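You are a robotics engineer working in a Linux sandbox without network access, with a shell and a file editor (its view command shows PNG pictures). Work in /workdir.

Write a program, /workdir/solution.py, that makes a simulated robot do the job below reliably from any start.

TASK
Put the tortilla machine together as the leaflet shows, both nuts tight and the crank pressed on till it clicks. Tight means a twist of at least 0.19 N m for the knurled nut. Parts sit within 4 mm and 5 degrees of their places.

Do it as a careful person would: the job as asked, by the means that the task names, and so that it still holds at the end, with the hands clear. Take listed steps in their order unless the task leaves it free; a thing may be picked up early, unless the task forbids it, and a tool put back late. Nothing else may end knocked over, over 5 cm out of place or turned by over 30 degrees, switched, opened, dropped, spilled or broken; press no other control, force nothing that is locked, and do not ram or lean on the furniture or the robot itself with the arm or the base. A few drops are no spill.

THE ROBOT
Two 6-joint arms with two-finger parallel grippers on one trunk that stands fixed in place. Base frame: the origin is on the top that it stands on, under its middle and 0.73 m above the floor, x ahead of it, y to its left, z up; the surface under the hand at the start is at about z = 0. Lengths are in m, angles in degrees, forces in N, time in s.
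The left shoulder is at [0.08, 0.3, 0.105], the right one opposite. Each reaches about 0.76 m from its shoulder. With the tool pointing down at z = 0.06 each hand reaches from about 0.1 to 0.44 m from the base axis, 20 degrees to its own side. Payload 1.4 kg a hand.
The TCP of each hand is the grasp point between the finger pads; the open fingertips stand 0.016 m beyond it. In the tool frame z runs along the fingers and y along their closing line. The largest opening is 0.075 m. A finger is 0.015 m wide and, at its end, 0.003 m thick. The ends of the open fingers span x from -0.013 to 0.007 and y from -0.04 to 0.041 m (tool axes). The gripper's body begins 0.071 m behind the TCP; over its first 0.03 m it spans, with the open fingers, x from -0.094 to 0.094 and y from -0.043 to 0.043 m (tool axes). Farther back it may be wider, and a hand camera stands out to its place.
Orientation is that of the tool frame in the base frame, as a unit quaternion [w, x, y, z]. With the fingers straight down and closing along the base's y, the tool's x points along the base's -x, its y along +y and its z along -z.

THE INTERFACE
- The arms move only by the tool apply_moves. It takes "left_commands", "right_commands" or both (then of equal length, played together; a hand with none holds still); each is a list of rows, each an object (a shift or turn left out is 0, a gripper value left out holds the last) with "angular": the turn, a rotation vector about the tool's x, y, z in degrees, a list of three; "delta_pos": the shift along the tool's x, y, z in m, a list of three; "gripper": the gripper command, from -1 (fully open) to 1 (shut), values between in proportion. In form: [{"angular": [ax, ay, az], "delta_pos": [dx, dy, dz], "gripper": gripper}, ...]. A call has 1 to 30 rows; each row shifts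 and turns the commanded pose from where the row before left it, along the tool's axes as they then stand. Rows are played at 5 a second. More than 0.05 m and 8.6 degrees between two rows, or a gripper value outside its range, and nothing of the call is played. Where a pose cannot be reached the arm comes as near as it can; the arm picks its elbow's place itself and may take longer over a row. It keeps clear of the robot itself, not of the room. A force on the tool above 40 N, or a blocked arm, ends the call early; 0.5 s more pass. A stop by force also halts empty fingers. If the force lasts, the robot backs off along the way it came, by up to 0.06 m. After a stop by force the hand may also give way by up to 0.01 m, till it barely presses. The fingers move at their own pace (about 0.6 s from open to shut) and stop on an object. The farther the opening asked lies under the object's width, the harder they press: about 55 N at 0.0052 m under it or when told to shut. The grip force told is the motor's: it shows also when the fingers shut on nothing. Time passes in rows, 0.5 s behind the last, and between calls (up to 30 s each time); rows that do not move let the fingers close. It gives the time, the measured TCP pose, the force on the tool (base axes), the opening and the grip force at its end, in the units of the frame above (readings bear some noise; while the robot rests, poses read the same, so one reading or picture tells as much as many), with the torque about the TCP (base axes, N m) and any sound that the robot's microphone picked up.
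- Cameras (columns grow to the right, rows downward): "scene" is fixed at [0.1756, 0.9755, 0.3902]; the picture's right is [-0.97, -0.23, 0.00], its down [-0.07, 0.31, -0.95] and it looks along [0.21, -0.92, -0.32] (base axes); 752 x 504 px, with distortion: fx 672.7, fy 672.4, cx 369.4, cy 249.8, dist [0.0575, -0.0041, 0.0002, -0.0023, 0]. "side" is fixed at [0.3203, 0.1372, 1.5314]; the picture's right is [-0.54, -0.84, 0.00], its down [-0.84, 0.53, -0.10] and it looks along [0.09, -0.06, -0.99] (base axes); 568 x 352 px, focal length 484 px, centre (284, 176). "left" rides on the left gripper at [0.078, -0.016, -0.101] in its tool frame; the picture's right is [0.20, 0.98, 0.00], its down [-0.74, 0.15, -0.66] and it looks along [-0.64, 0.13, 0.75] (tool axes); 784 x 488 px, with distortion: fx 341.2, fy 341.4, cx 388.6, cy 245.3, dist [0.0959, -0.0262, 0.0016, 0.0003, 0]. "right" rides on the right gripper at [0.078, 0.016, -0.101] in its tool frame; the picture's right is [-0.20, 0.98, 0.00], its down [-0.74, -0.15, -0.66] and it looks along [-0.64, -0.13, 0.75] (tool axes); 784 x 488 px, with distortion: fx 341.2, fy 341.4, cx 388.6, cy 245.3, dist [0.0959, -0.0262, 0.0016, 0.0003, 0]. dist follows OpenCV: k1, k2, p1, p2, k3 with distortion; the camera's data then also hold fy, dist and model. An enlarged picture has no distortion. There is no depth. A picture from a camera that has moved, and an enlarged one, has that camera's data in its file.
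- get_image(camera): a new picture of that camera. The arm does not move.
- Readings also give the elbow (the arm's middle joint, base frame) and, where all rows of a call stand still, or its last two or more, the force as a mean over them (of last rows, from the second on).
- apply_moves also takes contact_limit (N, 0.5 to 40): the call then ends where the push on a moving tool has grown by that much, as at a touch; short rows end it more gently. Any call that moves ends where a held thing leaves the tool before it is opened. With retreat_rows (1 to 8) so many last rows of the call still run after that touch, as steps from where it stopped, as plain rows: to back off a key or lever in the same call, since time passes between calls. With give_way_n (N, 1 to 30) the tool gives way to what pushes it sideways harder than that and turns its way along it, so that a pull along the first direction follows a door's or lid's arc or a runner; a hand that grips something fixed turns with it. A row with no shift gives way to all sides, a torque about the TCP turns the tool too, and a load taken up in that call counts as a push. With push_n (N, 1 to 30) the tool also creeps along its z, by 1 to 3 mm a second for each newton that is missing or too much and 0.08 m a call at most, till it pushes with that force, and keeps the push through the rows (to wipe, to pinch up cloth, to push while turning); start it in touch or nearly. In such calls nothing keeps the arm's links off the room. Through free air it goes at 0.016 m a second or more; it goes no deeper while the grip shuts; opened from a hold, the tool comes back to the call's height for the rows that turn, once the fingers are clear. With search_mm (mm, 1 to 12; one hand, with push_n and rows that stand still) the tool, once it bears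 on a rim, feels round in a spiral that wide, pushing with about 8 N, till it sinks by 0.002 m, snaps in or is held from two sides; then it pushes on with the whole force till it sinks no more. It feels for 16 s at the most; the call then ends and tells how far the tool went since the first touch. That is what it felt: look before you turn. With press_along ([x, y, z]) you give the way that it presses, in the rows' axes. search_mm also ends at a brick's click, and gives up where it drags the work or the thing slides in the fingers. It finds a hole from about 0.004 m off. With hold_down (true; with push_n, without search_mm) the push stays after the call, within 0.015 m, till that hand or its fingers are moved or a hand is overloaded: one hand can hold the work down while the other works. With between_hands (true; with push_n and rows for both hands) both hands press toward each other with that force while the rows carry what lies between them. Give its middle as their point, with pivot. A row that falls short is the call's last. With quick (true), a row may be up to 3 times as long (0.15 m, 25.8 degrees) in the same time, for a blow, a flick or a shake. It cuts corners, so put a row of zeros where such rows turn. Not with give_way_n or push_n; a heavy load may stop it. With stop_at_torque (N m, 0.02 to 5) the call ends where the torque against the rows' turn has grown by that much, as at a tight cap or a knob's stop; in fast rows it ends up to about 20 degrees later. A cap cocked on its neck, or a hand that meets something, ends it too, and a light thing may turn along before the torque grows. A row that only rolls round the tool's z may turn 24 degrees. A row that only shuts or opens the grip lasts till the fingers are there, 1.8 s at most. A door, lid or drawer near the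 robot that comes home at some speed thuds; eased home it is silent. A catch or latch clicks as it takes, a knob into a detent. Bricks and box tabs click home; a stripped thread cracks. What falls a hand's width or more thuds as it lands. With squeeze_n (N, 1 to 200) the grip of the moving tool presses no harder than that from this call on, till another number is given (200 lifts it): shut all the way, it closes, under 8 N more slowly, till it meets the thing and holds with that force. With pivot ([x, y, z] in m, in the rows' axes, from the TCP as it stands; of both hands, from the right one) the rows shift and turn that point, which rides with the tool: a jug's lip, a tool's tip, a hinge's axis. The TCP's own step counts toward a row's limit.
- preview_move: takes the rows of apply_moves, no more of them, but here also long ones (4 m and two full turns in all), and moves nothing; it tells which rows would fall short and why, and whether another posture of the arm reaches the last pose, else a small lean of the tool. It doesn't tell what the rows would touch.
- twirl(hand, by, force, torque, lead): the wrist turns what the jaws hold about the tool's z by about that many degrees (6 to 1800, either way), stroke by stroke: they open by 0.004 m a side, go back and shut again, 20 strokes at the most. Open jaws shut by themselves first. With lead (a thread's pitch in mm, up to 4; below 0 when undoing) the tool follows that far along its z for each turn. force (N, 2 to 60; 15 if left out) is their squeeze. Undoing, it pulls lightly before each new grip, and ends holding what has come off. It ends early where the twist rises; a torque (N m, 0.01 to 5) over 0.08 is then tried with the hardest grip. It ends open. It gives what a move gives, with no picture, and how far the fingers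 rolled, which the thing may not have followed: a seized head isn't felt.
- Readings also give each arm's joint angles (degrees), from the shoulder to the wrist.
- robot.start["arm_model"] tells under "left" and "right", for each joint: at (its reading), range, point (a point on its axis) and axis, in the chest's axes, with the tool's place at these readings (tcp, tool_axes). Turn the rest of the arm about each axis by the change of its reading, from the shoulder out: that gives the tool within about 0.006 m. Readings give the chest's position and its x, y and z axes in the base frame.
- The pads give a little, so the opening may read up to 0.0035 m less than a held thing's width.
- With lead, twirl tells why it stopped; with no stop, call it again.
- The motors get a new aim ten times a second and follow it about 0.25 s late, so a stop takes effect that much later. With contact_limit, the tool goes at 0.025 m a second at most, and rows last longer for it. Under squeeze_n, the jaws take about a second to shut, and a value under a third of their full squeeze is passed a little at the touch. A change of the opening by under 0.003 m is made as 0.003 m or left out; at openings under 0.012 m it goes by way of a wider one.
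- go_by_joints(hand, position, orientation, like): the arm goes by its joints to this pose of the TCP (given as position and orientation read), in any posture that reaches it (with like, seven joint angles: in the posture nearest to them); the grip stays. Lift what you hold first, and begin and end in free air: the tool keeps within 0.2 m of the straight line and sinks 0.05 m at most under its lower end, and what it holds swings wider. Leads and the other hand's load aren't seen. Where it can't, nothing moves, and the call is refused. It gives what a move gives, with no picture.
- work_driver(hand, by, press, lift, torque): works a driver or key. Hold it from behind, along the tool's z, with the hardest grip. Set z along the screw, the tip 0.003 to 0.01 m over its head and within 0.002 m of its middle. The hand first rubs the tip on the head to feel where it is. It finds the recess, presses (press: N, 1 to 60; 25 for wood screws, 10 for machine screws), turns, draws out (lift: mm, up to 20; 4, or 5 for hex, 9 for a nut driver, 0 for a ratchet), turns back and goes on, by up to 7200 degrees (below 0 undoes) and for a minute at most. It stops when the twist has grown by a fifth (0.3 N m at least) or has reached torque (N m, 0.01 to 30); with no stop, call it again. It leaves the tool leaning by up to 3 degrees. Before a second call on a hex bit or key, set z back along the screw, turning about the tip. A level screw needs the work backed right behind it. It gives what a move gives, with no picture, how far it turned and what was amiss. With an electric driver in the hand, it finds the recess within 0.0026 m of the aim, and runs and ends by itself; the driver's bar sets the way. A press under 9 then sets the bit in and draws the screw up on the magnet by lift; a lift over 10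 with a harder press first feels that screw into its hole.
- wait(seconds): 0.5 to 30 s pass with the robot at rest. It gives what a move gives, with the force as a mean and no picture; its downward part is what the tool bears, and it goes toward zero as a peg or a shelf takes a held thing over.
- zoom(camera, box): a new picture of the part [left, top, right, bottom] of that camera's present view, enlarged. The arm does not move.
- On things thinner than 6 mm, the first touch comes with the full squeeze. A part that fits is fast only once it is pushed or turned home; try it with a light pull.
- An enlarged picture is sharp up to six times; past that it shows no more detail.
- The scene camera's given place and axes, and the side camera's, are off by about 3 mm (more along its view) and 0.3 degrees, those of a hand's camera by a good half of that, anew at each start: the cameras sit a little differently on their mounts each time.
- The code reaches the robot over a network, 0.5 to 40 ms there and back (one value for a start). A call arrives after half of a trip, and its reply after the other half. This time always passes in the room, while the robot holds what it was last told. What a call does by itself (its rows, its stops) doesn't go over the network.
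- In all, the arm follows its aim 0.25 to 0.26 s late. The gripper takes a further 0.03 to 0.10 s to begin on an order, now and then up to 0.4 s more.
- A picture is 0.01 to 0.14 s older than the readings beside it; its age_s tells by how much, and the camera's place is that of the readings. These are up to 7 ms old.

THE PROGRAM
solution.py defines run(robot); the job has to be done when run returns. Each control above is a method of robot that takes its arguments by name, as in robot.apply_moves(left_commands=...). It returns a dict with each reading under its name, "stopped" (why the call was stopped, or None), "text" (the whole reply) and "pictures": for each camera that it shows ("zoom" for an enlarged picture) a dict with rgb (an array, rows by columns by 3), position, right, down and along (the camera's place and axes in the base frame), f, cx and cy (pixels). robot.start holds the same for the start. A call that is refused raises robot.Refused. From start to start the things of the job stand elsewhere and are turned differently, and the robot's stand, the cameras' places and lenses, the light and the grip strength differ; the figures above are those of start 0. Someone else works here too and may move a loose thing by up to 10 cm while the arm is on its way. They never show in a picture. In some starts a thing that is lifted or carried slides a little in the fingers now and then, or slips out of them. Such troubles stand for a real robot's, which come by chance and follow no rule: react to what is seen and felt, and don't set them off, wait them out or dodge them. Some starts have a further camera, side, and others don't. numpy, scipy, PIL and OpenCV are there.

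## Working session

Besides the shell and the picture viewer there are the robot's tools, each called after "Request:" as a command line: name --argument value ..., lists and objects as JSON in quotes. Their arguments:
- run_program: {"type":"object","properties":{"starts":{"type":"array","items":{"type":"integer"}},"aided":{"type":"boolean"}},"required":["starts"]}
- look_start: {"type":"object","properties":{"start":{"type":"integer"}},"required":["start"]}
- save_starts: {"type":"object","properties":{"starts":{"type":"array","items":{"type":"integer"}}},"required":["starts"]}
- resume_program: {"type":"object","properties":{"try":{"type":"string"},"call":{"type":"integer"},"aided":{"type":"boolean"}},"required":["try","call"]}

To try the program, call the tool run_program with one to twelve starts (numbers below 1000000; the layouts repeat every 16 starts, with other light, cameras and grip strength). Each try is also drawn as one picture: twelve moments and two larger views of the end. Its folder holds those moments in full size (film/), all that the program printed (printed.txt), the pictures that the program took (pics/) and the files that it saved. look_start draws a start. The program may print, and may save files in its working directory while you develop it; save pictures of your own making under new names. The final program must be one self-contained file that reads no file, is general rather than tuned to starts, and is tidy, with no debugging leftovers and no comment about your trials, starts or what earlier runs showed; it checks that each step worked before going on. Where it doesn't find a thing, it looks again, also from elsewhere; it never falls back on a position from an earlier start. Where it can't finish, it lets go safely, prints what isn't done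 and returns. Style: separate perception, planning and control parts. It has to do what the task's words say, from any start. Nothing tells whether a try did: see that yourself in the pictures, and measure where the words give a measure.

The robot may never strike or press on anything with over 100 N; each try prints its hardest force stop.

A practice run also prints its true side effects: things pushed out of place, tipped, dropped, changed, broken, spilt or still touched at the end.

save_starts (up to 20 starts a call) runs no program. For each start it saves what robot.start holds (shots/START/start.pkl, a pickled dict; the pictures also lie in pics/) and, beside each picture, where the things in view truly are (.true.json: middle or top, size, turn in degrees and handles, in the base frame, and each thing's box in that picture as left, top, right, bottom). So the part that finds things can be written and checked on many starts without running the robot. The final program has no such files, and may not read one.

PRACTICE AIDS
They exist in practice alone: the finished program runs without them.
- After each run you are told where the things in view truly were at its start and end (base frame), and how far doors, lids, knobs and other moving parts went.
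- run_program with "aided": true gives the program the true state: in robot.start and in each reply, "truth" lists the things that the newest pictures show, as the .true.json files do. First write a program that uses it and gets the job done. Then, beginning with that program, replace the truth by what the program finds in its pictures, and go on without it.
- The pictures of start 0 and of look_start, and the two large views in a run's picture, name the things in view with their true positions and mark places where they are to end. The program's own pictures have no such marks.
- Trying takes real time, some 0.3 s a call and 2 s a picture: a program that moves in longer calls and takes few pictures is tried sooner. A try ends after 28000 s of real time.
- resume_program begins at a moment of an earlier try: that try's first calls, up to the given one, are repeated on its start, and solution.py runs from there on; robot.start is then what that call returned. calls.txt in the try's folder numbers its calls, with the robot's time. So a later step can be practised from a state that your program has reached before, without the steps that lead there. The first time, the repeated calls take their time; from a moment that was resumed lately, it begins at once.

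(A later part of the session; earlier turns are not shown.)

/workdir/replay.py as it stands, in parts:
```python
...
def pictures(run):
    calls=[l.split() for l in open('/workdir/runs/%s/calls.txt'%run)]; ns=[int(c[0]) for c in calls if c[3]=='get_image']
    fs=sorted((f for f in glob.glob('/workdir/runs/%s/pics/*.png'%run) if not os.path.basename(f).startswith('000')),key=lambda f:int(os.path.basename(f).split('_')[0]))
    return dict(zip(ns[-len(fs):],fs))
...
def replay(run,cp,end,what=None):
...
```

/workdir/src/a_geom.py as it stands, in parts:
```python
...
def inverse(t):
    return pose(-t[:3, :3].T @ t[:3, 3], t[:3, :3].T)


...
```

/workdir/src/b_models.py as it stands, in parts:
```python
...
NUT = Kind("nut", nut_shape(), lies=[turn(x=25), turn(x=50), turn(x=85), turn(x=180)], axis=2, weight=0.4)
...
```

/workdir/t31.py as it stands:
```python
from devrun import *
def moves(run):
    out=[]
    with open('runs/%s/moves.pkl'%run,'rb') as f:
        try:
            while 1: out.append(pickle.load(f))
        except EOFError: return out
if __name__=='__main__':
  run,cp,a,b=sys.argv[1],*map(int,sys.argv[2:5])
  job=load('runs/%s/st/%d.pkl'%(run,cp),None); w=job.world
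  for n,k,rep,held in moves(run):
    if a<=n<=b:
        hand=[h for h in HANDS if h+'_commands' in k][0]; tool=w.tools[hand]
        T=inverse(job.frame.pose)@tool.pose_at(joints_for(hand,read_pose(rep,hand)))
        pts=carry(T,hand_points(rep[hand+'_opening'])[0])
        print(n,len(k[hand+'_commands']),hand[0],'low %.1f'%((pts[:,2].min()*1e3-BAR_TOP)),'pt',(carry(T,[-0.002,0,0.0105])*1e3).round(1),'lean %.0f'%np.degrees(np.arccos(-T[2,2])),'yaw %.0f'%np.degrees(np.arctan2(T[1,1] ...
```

View /workdir/v/a.jpg

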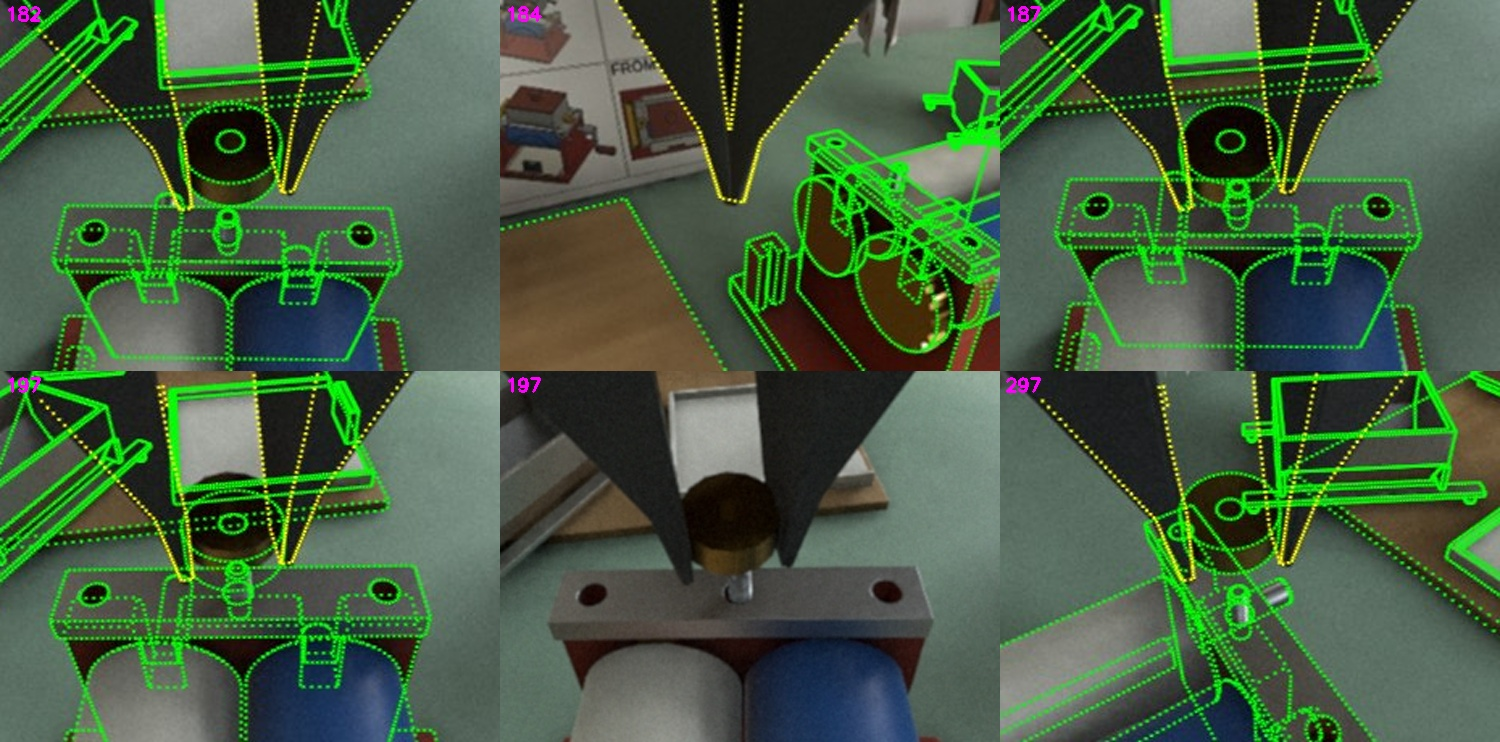

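```bash
cd /workdir && sed -n 1,235p src/d_vision.py; cat t42.py replay.py
```

```text
# =============================================================================
# Perception: matching a model to one picture
# =============================================================================

DICE = np.random.default_rng(0)

# Hue (degrees in Lab), its spread, and the range of saturation of each coloured tone.
TONES = {"red": (36, 9, 0.68, 2.0), "brown": (44, 12, 0.3, 0.62), "blue": (279, 18, 0.32, 2.0),
         "yellow": (87, 8, 0.6, 2.0), "brass": (78, 16, 0.5, 2.0), "wood": (72, 8, 0.27, 0.48)}


def ramp(values, start, end):
    return np.clip((values - start) / (end - start), 0, 1)


class View:
    """A picture without distortion, and what is read from it."""

    WAYS = 8

    def __init__(self, picture, cast=(1, 1, 1)):
        rgb = picture["rgb"]
        self.height, self.width = rgb.shape[:2]
        self.focus = np.array([picture["f"], picture.get("fy", picture["f"])])
        self.middle = np.array([picture["cx"], picture["cy"]]) - 0.5
        lens = np.array([[self.focus[0], 0, self.middle[0]], [0, self.focus[1], self.middle[1]], [0, 0, 1]])
        us, vs = cv2.initUndistortRectifyMap(lens, np.array(picture.get("dist", np.zeros(5)), float), None, lens,
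                                             (self.width, self.height), cv2.CV_32FC1)
        self.valid = (us > 3) & (us < self.width - 4) & (vs > 3) & (vs < self.height - 4)
        self.valid[:3] = self.valid[-3:] = self.valid[:, :3] = self.valid[:, -3:] = False
        self.rgb = cv2.remap(rgb, us, vs, cv2.INTER_CUBIC, borderMode=cv2.BORDER_REPLICATE)
        balanced = self.rgb.astype(np.float32) / np.float32(255 * np.asarray(cast))
        self.lab = cv2.GaussianBlur(cv2.cvtColor(balanced.clip(0, 1), cv2.COLOR_RGB2Lab), (0, 0), 0.7)
        self.maps, self.edges = {}, (None, None)

    def pixels(self, points):
        return points[..., :2] / np.maximum(points[..., 2:], 1e-3) * self.focus + self.middle

    def cells(self, points):
        """Row and column of points in the camera's axes; points outside fall on the border."""
        uv = self.pixels(points) + 0.5
        return (np.clip(uv[..., 1], 0, self.height - 1).astype(np.intp),
                np.clip(uv[..., 0], 0, self.width - 1).astype(np.intp))

    def tone(self, name):
        """How well each pixel fits a tone, from 0 to 1."""
        if name not in self.maps:
            light, a, b = cv2.split(cv2.GaussianBlur(self.lab, (0, 0), 0.8))
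            saturation = np.hypot(a, b) / (light + 16)
            hue = np.degrees(np.arctan2(b, a))
            if name in TONES:
                middle, width, low, high = TONES[name]
                off = np.abs((hue - middle + 180) % 360 - 180)
                fits = (ramp(off, 2 * width, width) * ramp(saturation, low - 0.1, low)
                        * ramp(saturation, high + 0.1, high))
            else:
                green = ramp(-a / (light + 16), 0.05, 0.1)
                grey = ramp(saturation, 0.33, 0.22) * (1 - green)
                fits = {"white": grey * ramp(light, 20, 34), "steel": grey * ramp(light, 12, 22),
                        "black": ramp(light, 40, 28)}[name]
            self.maps[name] = fits.astype(np.float16)
        return self.maps[name]

    def slope(self):
        return np.hypot(*(cv2.Sobel(self.lab[..., 0], cv2.CV_32F, *order, scale=1 / 8) for order in ((1, 0), (0, 1))))

    def edge_map(self, reach):
        """For each way an edge can run, whether one runs that way within reach pixels."""
        if reach != self.edges[0]:
            dx, dy = (cv2.Sobel(self.lab, cv2.CV_32F, *order, scale=1 / 8) for order in ((1, 0), (0, 1)))
            xx, yy, xy = (cv2.GaussianBlur(np.sum(m, axis=2), (0, 0), 1.2) for m in (dx * dx, dy * dy, dx * dy))
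            power = np.hypot(xx - yy, 2 * xy)
            way = np.arctan2(2 * xy, xx - yy) + np.pi
            layers = []
            for k in range(self.WAYS):
                layer = power / (power + 3) * ramp(np.cos(way - 2 * np.pi * k / self.WAYS), 0.55, 0.9)
                layer = cv2.dilate(layer.astype(np.float32), np.ones((reach | 1, reach | 1), np.uint8))
                layers.append(cv2.GaussianBlur(layer, (0, 0), reach / 3))
            layers = np.array(layers)
            self.edges = reach, (layers - 0.7 * layers.mean(axis=0)).astype(np.float16)
        return self.edges[1].astype(np.float32)

    def free_of(self, covers):
        """The pixels that none of the shapes, given with their poses before the camera, covers."""
        mask = np.zeros((self.height, self.width), np.uint8)
        for shape, place in covers:
            for solid in shape.solids:
                corners = carry(place, solid.corners)
                if corners[:, 2].max() > 0.01:
                    corners[:, 2] = np.maximum(corners[:, 2], 0.005)
                    cv2.fillConvexPoly(mask, cv2.convexHull(np.round(self.pixels(corners)).astype(np.int32)), 1)
        return self.valid & (cv2.dilate(mask, np.ones((5, 5), np.uint8)) == 0)


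def facing_edges(shape, eye):
    rays = eye - shape.points
    first, second = np.sum(rays * shape.normal1, axis=1) > 0, np.sum(rays * shape.normal2, axis=1) > 0
    return np.flatnonzero(np.where(shape.sharp, first | second, first ^ second))


def facing_spots(shape, eye):
    """Spots of a known tone that face the eye; polished steel shows its tone on top alone."""
    facing = np.sum(unit(eye - shape.spots) * shape.spot_normals, axis=1) > 0.2
    mirror = (shape.spot_tones == "steel") & (shape.spot_normals[:, 2] < 0.5)
    return np.flatnonzero(facing & ~mirror & (shape.spot_tones != ""))


def in_sight(view, shape, place, points, covers):
    """Which of the shape's points the picture shows."""
    seen = carry(place, points)
    shown = (seen[:, 2] > 0.02) & view.valid[view.cells(seen)]
    shown[shown] = ~shape.hides(inverse(place)[:3, 3], points[shown])
    for other, where, grow in covers:
        back = inverse(where)
        shown[shown] = ~other.hides(back[:3, 3], carry(back, seen[shown]), grow)
    return shown


class Edges:
    """The model's visible edges at one pose, and the picture's contrast across each."""

    def __init__(self, view, shape, place, covers, reach):
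        chosen = facing_edges(shape, inverse(place)[:3, 3])
        seen = carry(place, shape.points[chosen])
        step = view.pixels(seen + shape.length[chosen, None] * shape.along[chosen] @ place[:3, :3].T) - view.pixels(seen)
        size = np.minimum(np.linalg.norm(step, axis=1), 12)
        keep = np.diff(np.floor(np.r_[0, np.cumsum(size)] / 3)) > 0
        keep[keep] = in_sight(view, shape, place, shape.points[chosen[keep]], covers)
        chosen, seen, along = chosen[keep], seen[keep], unit(step[keep])
        self.reach, self.size, self.pixels = reach, np.maximum(size[keep], 3), view.pixels(seen)
        across = np.c_[-along[:, 1], along[:, 0]]
        rate = np.c_[across, -np.sum(across * seen[:, :2], axis=1) / seen[:, 2]] * view.focus[0] / seen[:, 2:]
        rate = rate @ place[:3, :3]
        self.rates = np.c_[rate, np.cross(shape.points[chosen], rate)]
        if len(chosen):
            line = self.pixels[:, None] + np.arange(-reach - 1, reach + 2)[None, :, None] * across[:, None]
            strips = [cv2.remap(view.lab, (line + aside * along[:, None]).astype(np.float32), None, cv2.INTER_LINEAR,
                                borderMode=cv2.BORDER_REPLICATE) for aside in (-1.5, 0, 1.5)]
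            profile = sum(strips) / 3
            contrast = np.linalg.norm(profile[:, 2:] - profile[:, :-2], axis=2) / 2
            lengthwise = np.linalg.norm(strips[2] - strips[0], axis=2)[:, 1:-1] / 3
            self.contrast = contrast * ramp(lengthwise / (contrast + 0.5), 0.6, 0.25)
            before, here, after = contrast[:, :-2], contrast[:, 1:-1], contrast[:, 2:]
            peak = (here > before) & (here >= after) & (here > 0.8)
            self.offsets = (np.arange(1 - reach, reach)
                            + peak * 0.5 * (before - after) / np.minimum(before - 2 * here + after, -1e-6))
            self.strength = peak * np.minimum(self.contrast[:, 1:-1] / 3, 1.5) ** 1.5

    def best_twist(self, start, cov):
        """Tries twists at random, ever nearer to the best, for the one that lies on most contrast."""
        some = np.arange(0, len(self.rates), max(1, len(self.rates) // 250))
        merit = np.minimum(self.contrast[some] / 3, 1)
        merit -= merit.mean(axis=1, keepdims=True)
        best = start
        for k in range(6):
            soft = cv2.GaussianBlur(merit, (0, 1), max(0.7, self.reach / 10 * 0.7 ** k), sigmaY=0.01)
            soft[:, [0, -1]] = 0
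            twists = best + DICE.normal(size=(1200, 6)) @ np.linalg.cholesky(cov + 1e-14 * np.eye(6)).T
            twists[0] = best
            cells = np.clip(twists @ self.rates[some].T + self.reach + 0.5, 0, 2 * self.reach).astype(np.intp)
            order = np.argsort(-soft[np.arange(len(some)), cells].mean(axis=1))[:40]
            best, cov = twists[order[0]], 0.8 * np.cov(twists[order].T) + 0.05 * cov
        return best

    def pair(self, twist, blur, aside=0.0):
        """The offset of the picture's edge that goes with each sample, and the trust in it."""
        pull = self.strength * np.exp(-0.5 * ((self.offsets - (self.rates @ twist + aside)[:, None]) / blur) ** 2)
        total = pull.sum(axis=1)
        nearest = self.offsets[np.arange(len(pull)), pull.argmax(axis=1)]
        offsets = nearest if blur < 1.6 else (pull * self.offsets).sum(axis=1) / (total + 1e-9)
        return offsets, total / (total + 0.15)


class Match:
    """A fitted pose before the camera, what the edges tell about it, and how well they fit."""

    def __init__(self, place, knowledge=np.zeros((6, 6))):
        self.place, self.knowledge, self.pull = place, knowledge, np.zeros(6)
        self.support = self.tint = self.clutter = self.length = self.reach = 0.0
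        self.taken = False

    @property
    def merit(self):
        return self.support * ramp(self.tint, -0.1, 0.75) * ramp(self.clutter, 1.5, 0.1) * ramp(self.length, 10, 50)

    @property
    def evidence(self):
        """The length of edge (pixels) that fits better than it would by chance."""
        return (self.merit - 0.4) * self.length

    def credible(self, least):
        """The wider the search was, the better a match has to be."""
        return self.merit > least + 0.13 * ramp(self.reach, 8, 30)


def match(view, shape, guess, cov, covers=()):
    """Fits the shape's edges to the picture, from a guess with the given covariance."""
    prior, place, reach = np.linalg.inv(cov), guess, None
    edges = Edges(view, shape, place, covers, 2)
    if len(edges.size) < 8:
        return Match(guess)
    widest = int(np.clip(2.8 * np.sqrt(np.mean(np.sum(edges.rates @ cov * edges.rates, axis=1))), 6, 56))
    for reach in sorted({widest, max(widest // 2, 5), max(widest // 4, 5), 4}, reverse=True) + [4]:
        edges = Edges(view, shape, place, covers, reach)
        if len(edges.size) < 8:
            return Match(guess)
        rates, moved, twist = edges.rates, to_twist(inverse(guess) @ place), np.zeros(6)
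        if reach > 7:
            twist = edges.best_twist(twist, np.linalg.inv(prior + rates.T @ rates / len(rates) / (reach / 3.5) ** 2))
        for blur in np.geomspace(max(reach / 7, 1.3), max(reach / 12, 0.8), 5):
            offsets, trust = edges.pair(twist, blur)
            weights = trust * edges.size / 8 / blur ** 2
            knowledge = rates.T @ (rates * weights[:, None])
            twist = np.linalg.solve(knowledge + prior, rates.T @ (weights * offsets) - prior @ moved)
        place = place @ from_twist(twist)
    found = Match(place)
    found.knowledge, found.pull = knowledge, rates.T @ (weights * (offsets - rates @ twist))
    found.support = np.average(edges.pair(twist, 0.7)[1], weights=edges.size)
    found.length, found.reach = edges.size.sum(), widest
    spots = facing_spots(shape, inverse(place)[:3, 3])
    spots = spots[in_sight(view, shape, place, shape.spots[spots], covers)]
    rows, columns = view.cells(carry(place, shape.spots[spots]))
    fits = [view.tone(name)[row, column] for name, row, column in zip(shape.spot_tones[spots], rows, columns)]
    telling = np.where(shape.spot_tones[spots] == "black", 20.0, 1.0)
    found.tint = np.average(fits, weights=telling) if len(fits) > 3 else 0.6
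    inner = np.linalg.norm(np.c_[columns, rows][:, None] - edges.pixels, axis=2).min(axis=1, initial=99) > 3.5
    inner &= (shape.spot_tones[spots] != "steel") | (shape.spot_normals[spots, 2] > 0.999)
    found.clutter = np.sum(ramp(view.slope[rows, columns][inner], 2, 4)) / (inner.sum() + 3)
    return found


@functools.lru_cache(maxsize=None)
from replay import *
m=dl.match
def match(view,shape,*a):
    f=m(view,shape,*a)
    if shape is WHITE.shape and f.length: print(CUR['r'].n,'sup %.2f tint %.2f clut %.2f len %.0f merit %.2f'%(f.support,f.tint,f.clutter,f.length,f.merit))
    return f
dl.match=match
replay('026_start46',38,67)
"""offline replay of a dev run from a checkpoint: the code gets the recorded replies and pictures"""
from t31 import *
import glob,tempfile
def pictures(run):
    calls=[l.split() for l in open('/workdir/runs/%s/calls.txt'%run)]; ns=[int(c[0]) for c in calls if c[3]=='get_image']
    fs=sorted((f for f in glob.glob('/workdir/runs/%s/pics/*.png'%run) if not os.path.basename(f).startswith('000')),key=lambda f:int(os.path.basename(f).split('_')[0]))
    return dict(zip(ns[-len(fs):],fs))
def picture(f):
    p=json.load(open(f[:-3]+'json')); p['rgb']=cv2.imread(f)[...,::-1].copy(); return p
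class End(BaseException): pass
class Fake:
    class Refused(Exception): pass
    def __init__(s,run,n,end):
        s.mv={m[0]:m[2] for m in moves(run)}; s.pics=pictures(run); s.n=n; s.end=end; s.start=None; s.last=s.mv[max(k for k in s.mv if k<=n)]
    def apply_moves(s,**k):
        if s.n+1 in s.mv: s.n+=1; s.last=s.mv[s.n]
        else: s.last=dict(s.last,stopped=None)
        CUR['r'].n=s.n; return s.last
    def get_image(s,camera):
        s.n=min(k for k in s.pics if k>s.n and camera in s.pics[k]); CUR['r'].n=s.n
        if s.n>s.end: raise End
        return {'pictures':{camera:picture(s.pics[s.n])}}
def replay(run,cp,end,what=None):
    fake=Fake(run,cp,end); os.makedirs('/workdir/runs/rp',exist_ok=True); os.chdir('/workdir/runs/rp')
    for f in ('log.txt','moves.pkl'):
        if os.path.exists(f): os.remove(f)
    job=begin(fake,(run,cp))
    try:
        if what: what(job)
        else: job.assemble()
    except End: pass
    os.chdir('/workdir'); return job
if __name__=='__main__': replay(sys.argv[1],int(sys.argv[2]),int(sys.argv[3]))
```

```bash
cd /workdir && cat > t47.py <<'EOF'
from replay import *
m=dl.match
def match(view,shape,*a):
    f=m(view,shape,*a)
    if shape is NUT.shape and f.length: print(CUR['r'].n,'sup %.2f tint %.2f clut %.2f len %.0f reach %d merit %.2f'%(f.support,f.tint,f.clutter,f.length,f.reach,f.merit),mm(inverse(a[0])@f.place))
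    return f
dl.match=match
replay('027_start46',168,200)
EOF
python t47.py; grep -n "NUT = " -A6 src/b_models.py; grep -h "look . nut" runs/02[67]*/log.txt | awk '{print $7, ($8=="NOT")}' | sort -n | awk '{b=int($1*10); c[b]++; n[b]+=$2} END{for(i=0;i<10;i++) print i/10, c[i], n[i]}'; for d in runs/02[567]*; do echo $d $(grep -c "NOT TAKEN" $d/log.txt) $(grep "NOT TAKEN" $d/log.txt | awk '{print $5}' | sort | uniq -c | tr '\n' ' '); done
```

```text
171 sup 0.80 tint 0.84 clut 0.01 len 273 reach 7 merit 0.80 (-0.0 0.0 0.4|1.4 0.7 -0.2)
171 sup 0.79 tint 0.84 clut 0.01 len 273 reach 16 merit 0.79 (0.1 -0.1 0.7|1.3 0.7 -0.4)
171 sup 0.80 tint 0.85 clut 0.01 len 276 reach 38 merit 0.80 (0.2 -0.2 1.0|1.2 0.8 -0.9)
173 sup 0.80 tint 0.37 clut 0.00 len 309 reach 6 merit 0.44 (0.8 -0.6 -0.3|0.5 0.7 -0.1)
173 sup 0.80 tint 0.36 clut 0.00 len 309 reach 16 merit 0.44 (1.1 -0.7 0.0|0.5 0.3 -0.5)
173 sup 0.80 tint 0.35 clut 0.00 len 309 reach 41 merit 0.43 (1.1 -0.7 0.1|0.6 0.2 -1.5)
179 sup 0.78 tint 0.26 clut 0.01 len 231 reach 6 merit 0.33 (-1.6 0.8 1.1|0.5 -0.6 -0.0)
179 sup 0.77 tint 0.26 clut 0.01 len 230 reach 13 merit 0.33 (-1.7 0.9 1.0|0.7 -0.4 -0.1)
179 sup 0.78 tint 0.26 clut 0.01 len 230 reach 32 merit 0.33 (-1.8 1.0 0.8|0.7 -0.4 -0.1)
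182 sup 0.74 tint 0.16 clut 0.02 len 231 reach 6 merit 0.22 (-0.2 0.2 0.0|0.2 -0.2 0.0)
182 sup 0.74 tint 0.16 clut 0.02 len 230 reach 12 merit 0.22 (-0.3 0.2 -0.1|0.2 -0.1 0.0)
182 sup 0.75 tint 0.16 clut 0.02 len 230 reach 31 merit 0.23 (-0.3 0.2 -0.2|0.3 -0.2 0.0)
184 sup 0.47 tint 0.84 clut 0.02 len 36 reach 6 merit 0.31 (-0.4 -0.1 -1.0|0.1 0.4 0.0)
184 sup 0.78 tint 0.87 clut 0.00 len 30 reach 8 merit 0.39 (-0.1 -0.1 1.9|-0.1 -0.5 0.0)
184 sup 0.73 tint 0.87 clut 0.00 len 30 reach 18 merit 0.37 (0.1 -0.2 2.3|0.1 0.5 0.0)
187 sup 0.70 tint 0.13 clut 0.02 len 230 reach 6 merit 0.19 (-0.1 0.0 0.5|-0.6 -0.5 0.0)
187 sup 0.70 tint 0.12 clut 0.02 len 230 reach 12 merit 0.18 (0.3 -0.2 1.0|-0.7 -0.7 0.0)
187 sup 0.71 tint 0.12 clut 0.02 len 231 reach 31 merit 0.18 (0.4 -0.2 1.1|-0.8 -0.8 -0.0)
192 sup 0.68 tint 0.14 clut 0.01 len 233 reach 6 merit 0.19 (-0.0 -0.0 0.5|-0.6 -0.4 0.0)
192 sup 0.66 tint 0.14 clut 0.02 len 230 reach 12 merit 0.19 (0.4 -0.2 1.0|-0.7 -0.8 0.0)
192 sup 0.66 tint 0.14 clut 0.01 len 231 reach 31 merit 0.19 (0.5 -0.3 1.2|-0.8 -0.9 0.1)
197 sup 0.67 tint 0.17 clut 0.03 len 209 reach 6 merit 0.22 (-0.6 0.2 0.5|-0.9 -0.6 -0.0)
197 sup 0.68 tint 0.17 clut 0.03 len 212 reach 13 merit 0.22 (-0.5 0.1 0.7|-1.1 -0.7 -0.0)
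197 sup 0.68 tint 0.17 clut 0.03 len 218 reach 32 merit 0.22 (-0.4 0.1 0.7|-1.1 -0.8 -0.1)
160:NUT = Kind("nut", nut_shape(), lies=[turn(x=25), turn(x=50), turn(x=85), turn(x=180)], axis=2, weight=0.4)
161-GUARD = Kind("gear guard", guard_shape(), lies=[turn(x=-90), turn(x=85)], weight=0.6)
162-HOPPER = Kind("hopper", hopper_shape(), HALF_TURN, [turn(y=79), turn(x=180)], weight=1.8)
163-LID = Kind("lid", lid_shape(), HALF_TURN, [turn(y=139)], weight=0.4)
164-SLIDE = Kind("slide", slide_shape(), lies=[turn(y=171)], weight=0.9)
165-CRANK = Kind("crank", crank_shape(), lies=[turn(x=180)], weight=0.6)
166-
0 16 16
0.1 10 10
0.2 15 15
0.3 8 1
0.4 6 0
0.5 9 0
0.6 10 0
0.7 47 0
0.8 214 0
0.9 19 0
runs/025_start16 3 1 hopper 2 lid
runs/025_start18 0
runs/025_start22 1 1 nut
runs/025_start25 0
runs/025_start29 1 1 lid
runs/026_start32 0
runs/026_start35 0
runs/026_start36 1 1 bearing
runs/026_start43 1 1 slide
runs/026_start46 2 2 white
runs/027_start46 39 1 bearing 38 nut
runs/027_start49 0
runs/027_start53 0
runs/027_start55 0
runs/027_start58 4 4 nut
runs/027_start63 0
```

```bash
cd /workdir && cat > t48.py <<'EOF'
from replay import *
for d in sorted(glob.glob('runs/02[4567]_start*')):
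    run=d[5:]; P=pictures(run); out=[]
    for hand in HANDS:
        fs=[f for n,f in sorted(P.items()) if hand in f][1:9]
        L=[cv2.cvtColor(cv2.imread(f).astype(np.float32)/255,cv2.COLOR_BGR2Lab) for f in fs]
        g=np.concatenate([l[...,0][l[...,1]<-4] for l in L])
        out.append('%s med %s table %.0f'%(hand[0],[int(np.median(l[...,0])) for l in L],np.median(g) if len(g) else -1))
    print(run,*out)
P=pictures('027_start46')
for n in (171,173,179,182,187,197):
    im=cv2.imread(P[n])[::-1,::-1]; lab=cv2.GaussianBlur(cv2.cvtColor(im.astype(np.float32)/255,cv2.COLOR_BGR2Lab),(0,0),1.1)
    for (x,y) in ((380,255),(400,250),(395,285)):
        l,a,b=lab[y,x]; print(n,(x,y),'L %.0f hue %.0f sat %.2f'%(l,np.degrees(np.arctan2(b,a)),np.hypot(a,b)/(l+16)),end=' | ')
    print()
EOF
python t48.py
```

```text
024_start1 l med [57, 49, 50, 43, 51, 55, 58, 54] table 66 r med [48, 53, 46, 44, 48, 39, 49, 40] table 62
024_start10 l med [45, 41, 38, 32, 37, 35, 42, 36] table 51 r med [38, 35, 34, 31, 32, 33, 35, 28] table 44
024_start15 l med [44, 39, 38, 37, 34, 37, 42, 36] table 49 r med [46, 43, 42, 42, 41, 37, 49, 37] table 54
024_start5 l med [40, 36, 30, 33, 36, 39, 35, 34] table 47 r med [40, 38, 36, 38, 34, 30, 35, 32] table 48
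024_start7 l med [42, 43, 33, 39, 45, 55, 50, 54] table 52 r med [40, 49, 39, 44, 42, 38, 37, 33] table 53
025_start16 l med [44, 45, 38, 39, 43, 47, 44, 45] table 53 r med [40, 43, 39, 33, 35, 30, 32, 28] table 45
025_start18 l med [33, 36, 29, 34, 30, 32, 36, 34] table 44 r med [48, 42, 44, 46, 41, 40, 36, 39] table 54
025_start22 l med [47, 48, 43, 36, 34, 37, 39, 39] table 52 r med [45, 38, 33, 36, 36, 37, 43, 36] table 46
025_start25 l med [43, 40, 33, 33, 36, 40, 42, 39] table 49 r med [40, 37, 34, 32, 32, 29, 33, 31] table 42
025_start29 l med [57, 56, 53, 52, 50, 51, 59, 48] table 66 r med [52, 49, 46, 48, 47, 45, 50, 38] table 59
026_start32 l med [49, 47, 47, 45, 50, 59, 56, 58] table 63 r med [43, 47, 45, 41, 43, 29, 38, 28] table 50
026_start35 l med [42, 39, 40, 38, 43, 44, 48, 46] table 55 r med [42, 43, 42, 40, 37, 22, 34, 21] table 48
026_start36 l med [45, 46, 39, 39, 38, 43, 49, 48] table 53 r med [45, 45, 38, 39, 43, 41, 42, 35] table 53
026_start43 l med [45, 34, 36, 35, 30, 37, 38, 37] table 51 r med [46, 42, 45, 37, 28, 25, 33, 27] table 50
026_start46 l med [38, 38, 37, 32, 32, 33, 31, 34] table 44 r med [37, 34, 33, 33, 35, 33, 41, 35] table 44
027_start46 l med [38, 38, 37, 32, 33, 33, 31, 34] table 44 r med [38, 34, 33, 33, 35, 33, 42, 36] table 44
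027_start49 l med [49, 47, 36, 36, 36, 41, 40, 45] table 54 r med [52, 47, 44, 46, 45, 37, 45, 41] table 58
027_start53 l med [43, 42, 41, 41, 43, 45, 43, 44] table 52 r med [44, 51, 41, 39, 38, 29, 38, 27] table 49
027_start55 l med [46, 43, 42, 41, 42, 46, 51, 45] table 56 r med [40, 37, 37, 35, 38, 34, 40, 32] table 50
027_start58 l med [50, 42, 40, 39, 41, 48, 47, 47] table 55 r med [44, 38, 40, 37, 41, 36, 39, 35] table 51
027_start63 l med [59, 58, 55, 53, 52, 47, 53, 45] table 67 r med [46, 45, 42, 39, 39, 33, 47, 34] table 51
171 (380, 255) L 49 hue 161 sat 0.16 | 171 (400, 250) L 48 hue 159 sat 0.17 | 171 (395, 285) L 34 hue 76 sat 0.30 | 
173 (380, 255) L 29 hue 77 sat 0.28 | 173 (400, 250) L 31 hue 75 sat 0.27 | 173 (395, 285) L 2 hue 54 sat 0.17 | 
179 (380, 255) L 4 hue 83 sat 0.23 | 179 (400, 250) L 3 hue 86 sat 0.23 | 179 (395, 285) L 15 hue 70 sat 0.68 | 
182 (380, 255) L 2 hue 46 sat 0.17 | 182 (400, 250) L 2 hue 56 sat 0.18 | 182 (395, 285) L 18 hue 85 sat 0.49 | 
187 (380, 255) L 2 hue 49 sat 0.18 | 187 (400, 250) L 2 hue 48 sat 0.16 | 187 (395, 285) L 17 hue 87 sat 0.49 | 
197 (380, 255) L 2 hue 50 sat 0.18 | 197 (400, 250) L 3 hue 70 sat 0.22 | 197 (395, 285) L 19 hue 85 sat 0.56 | 
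```

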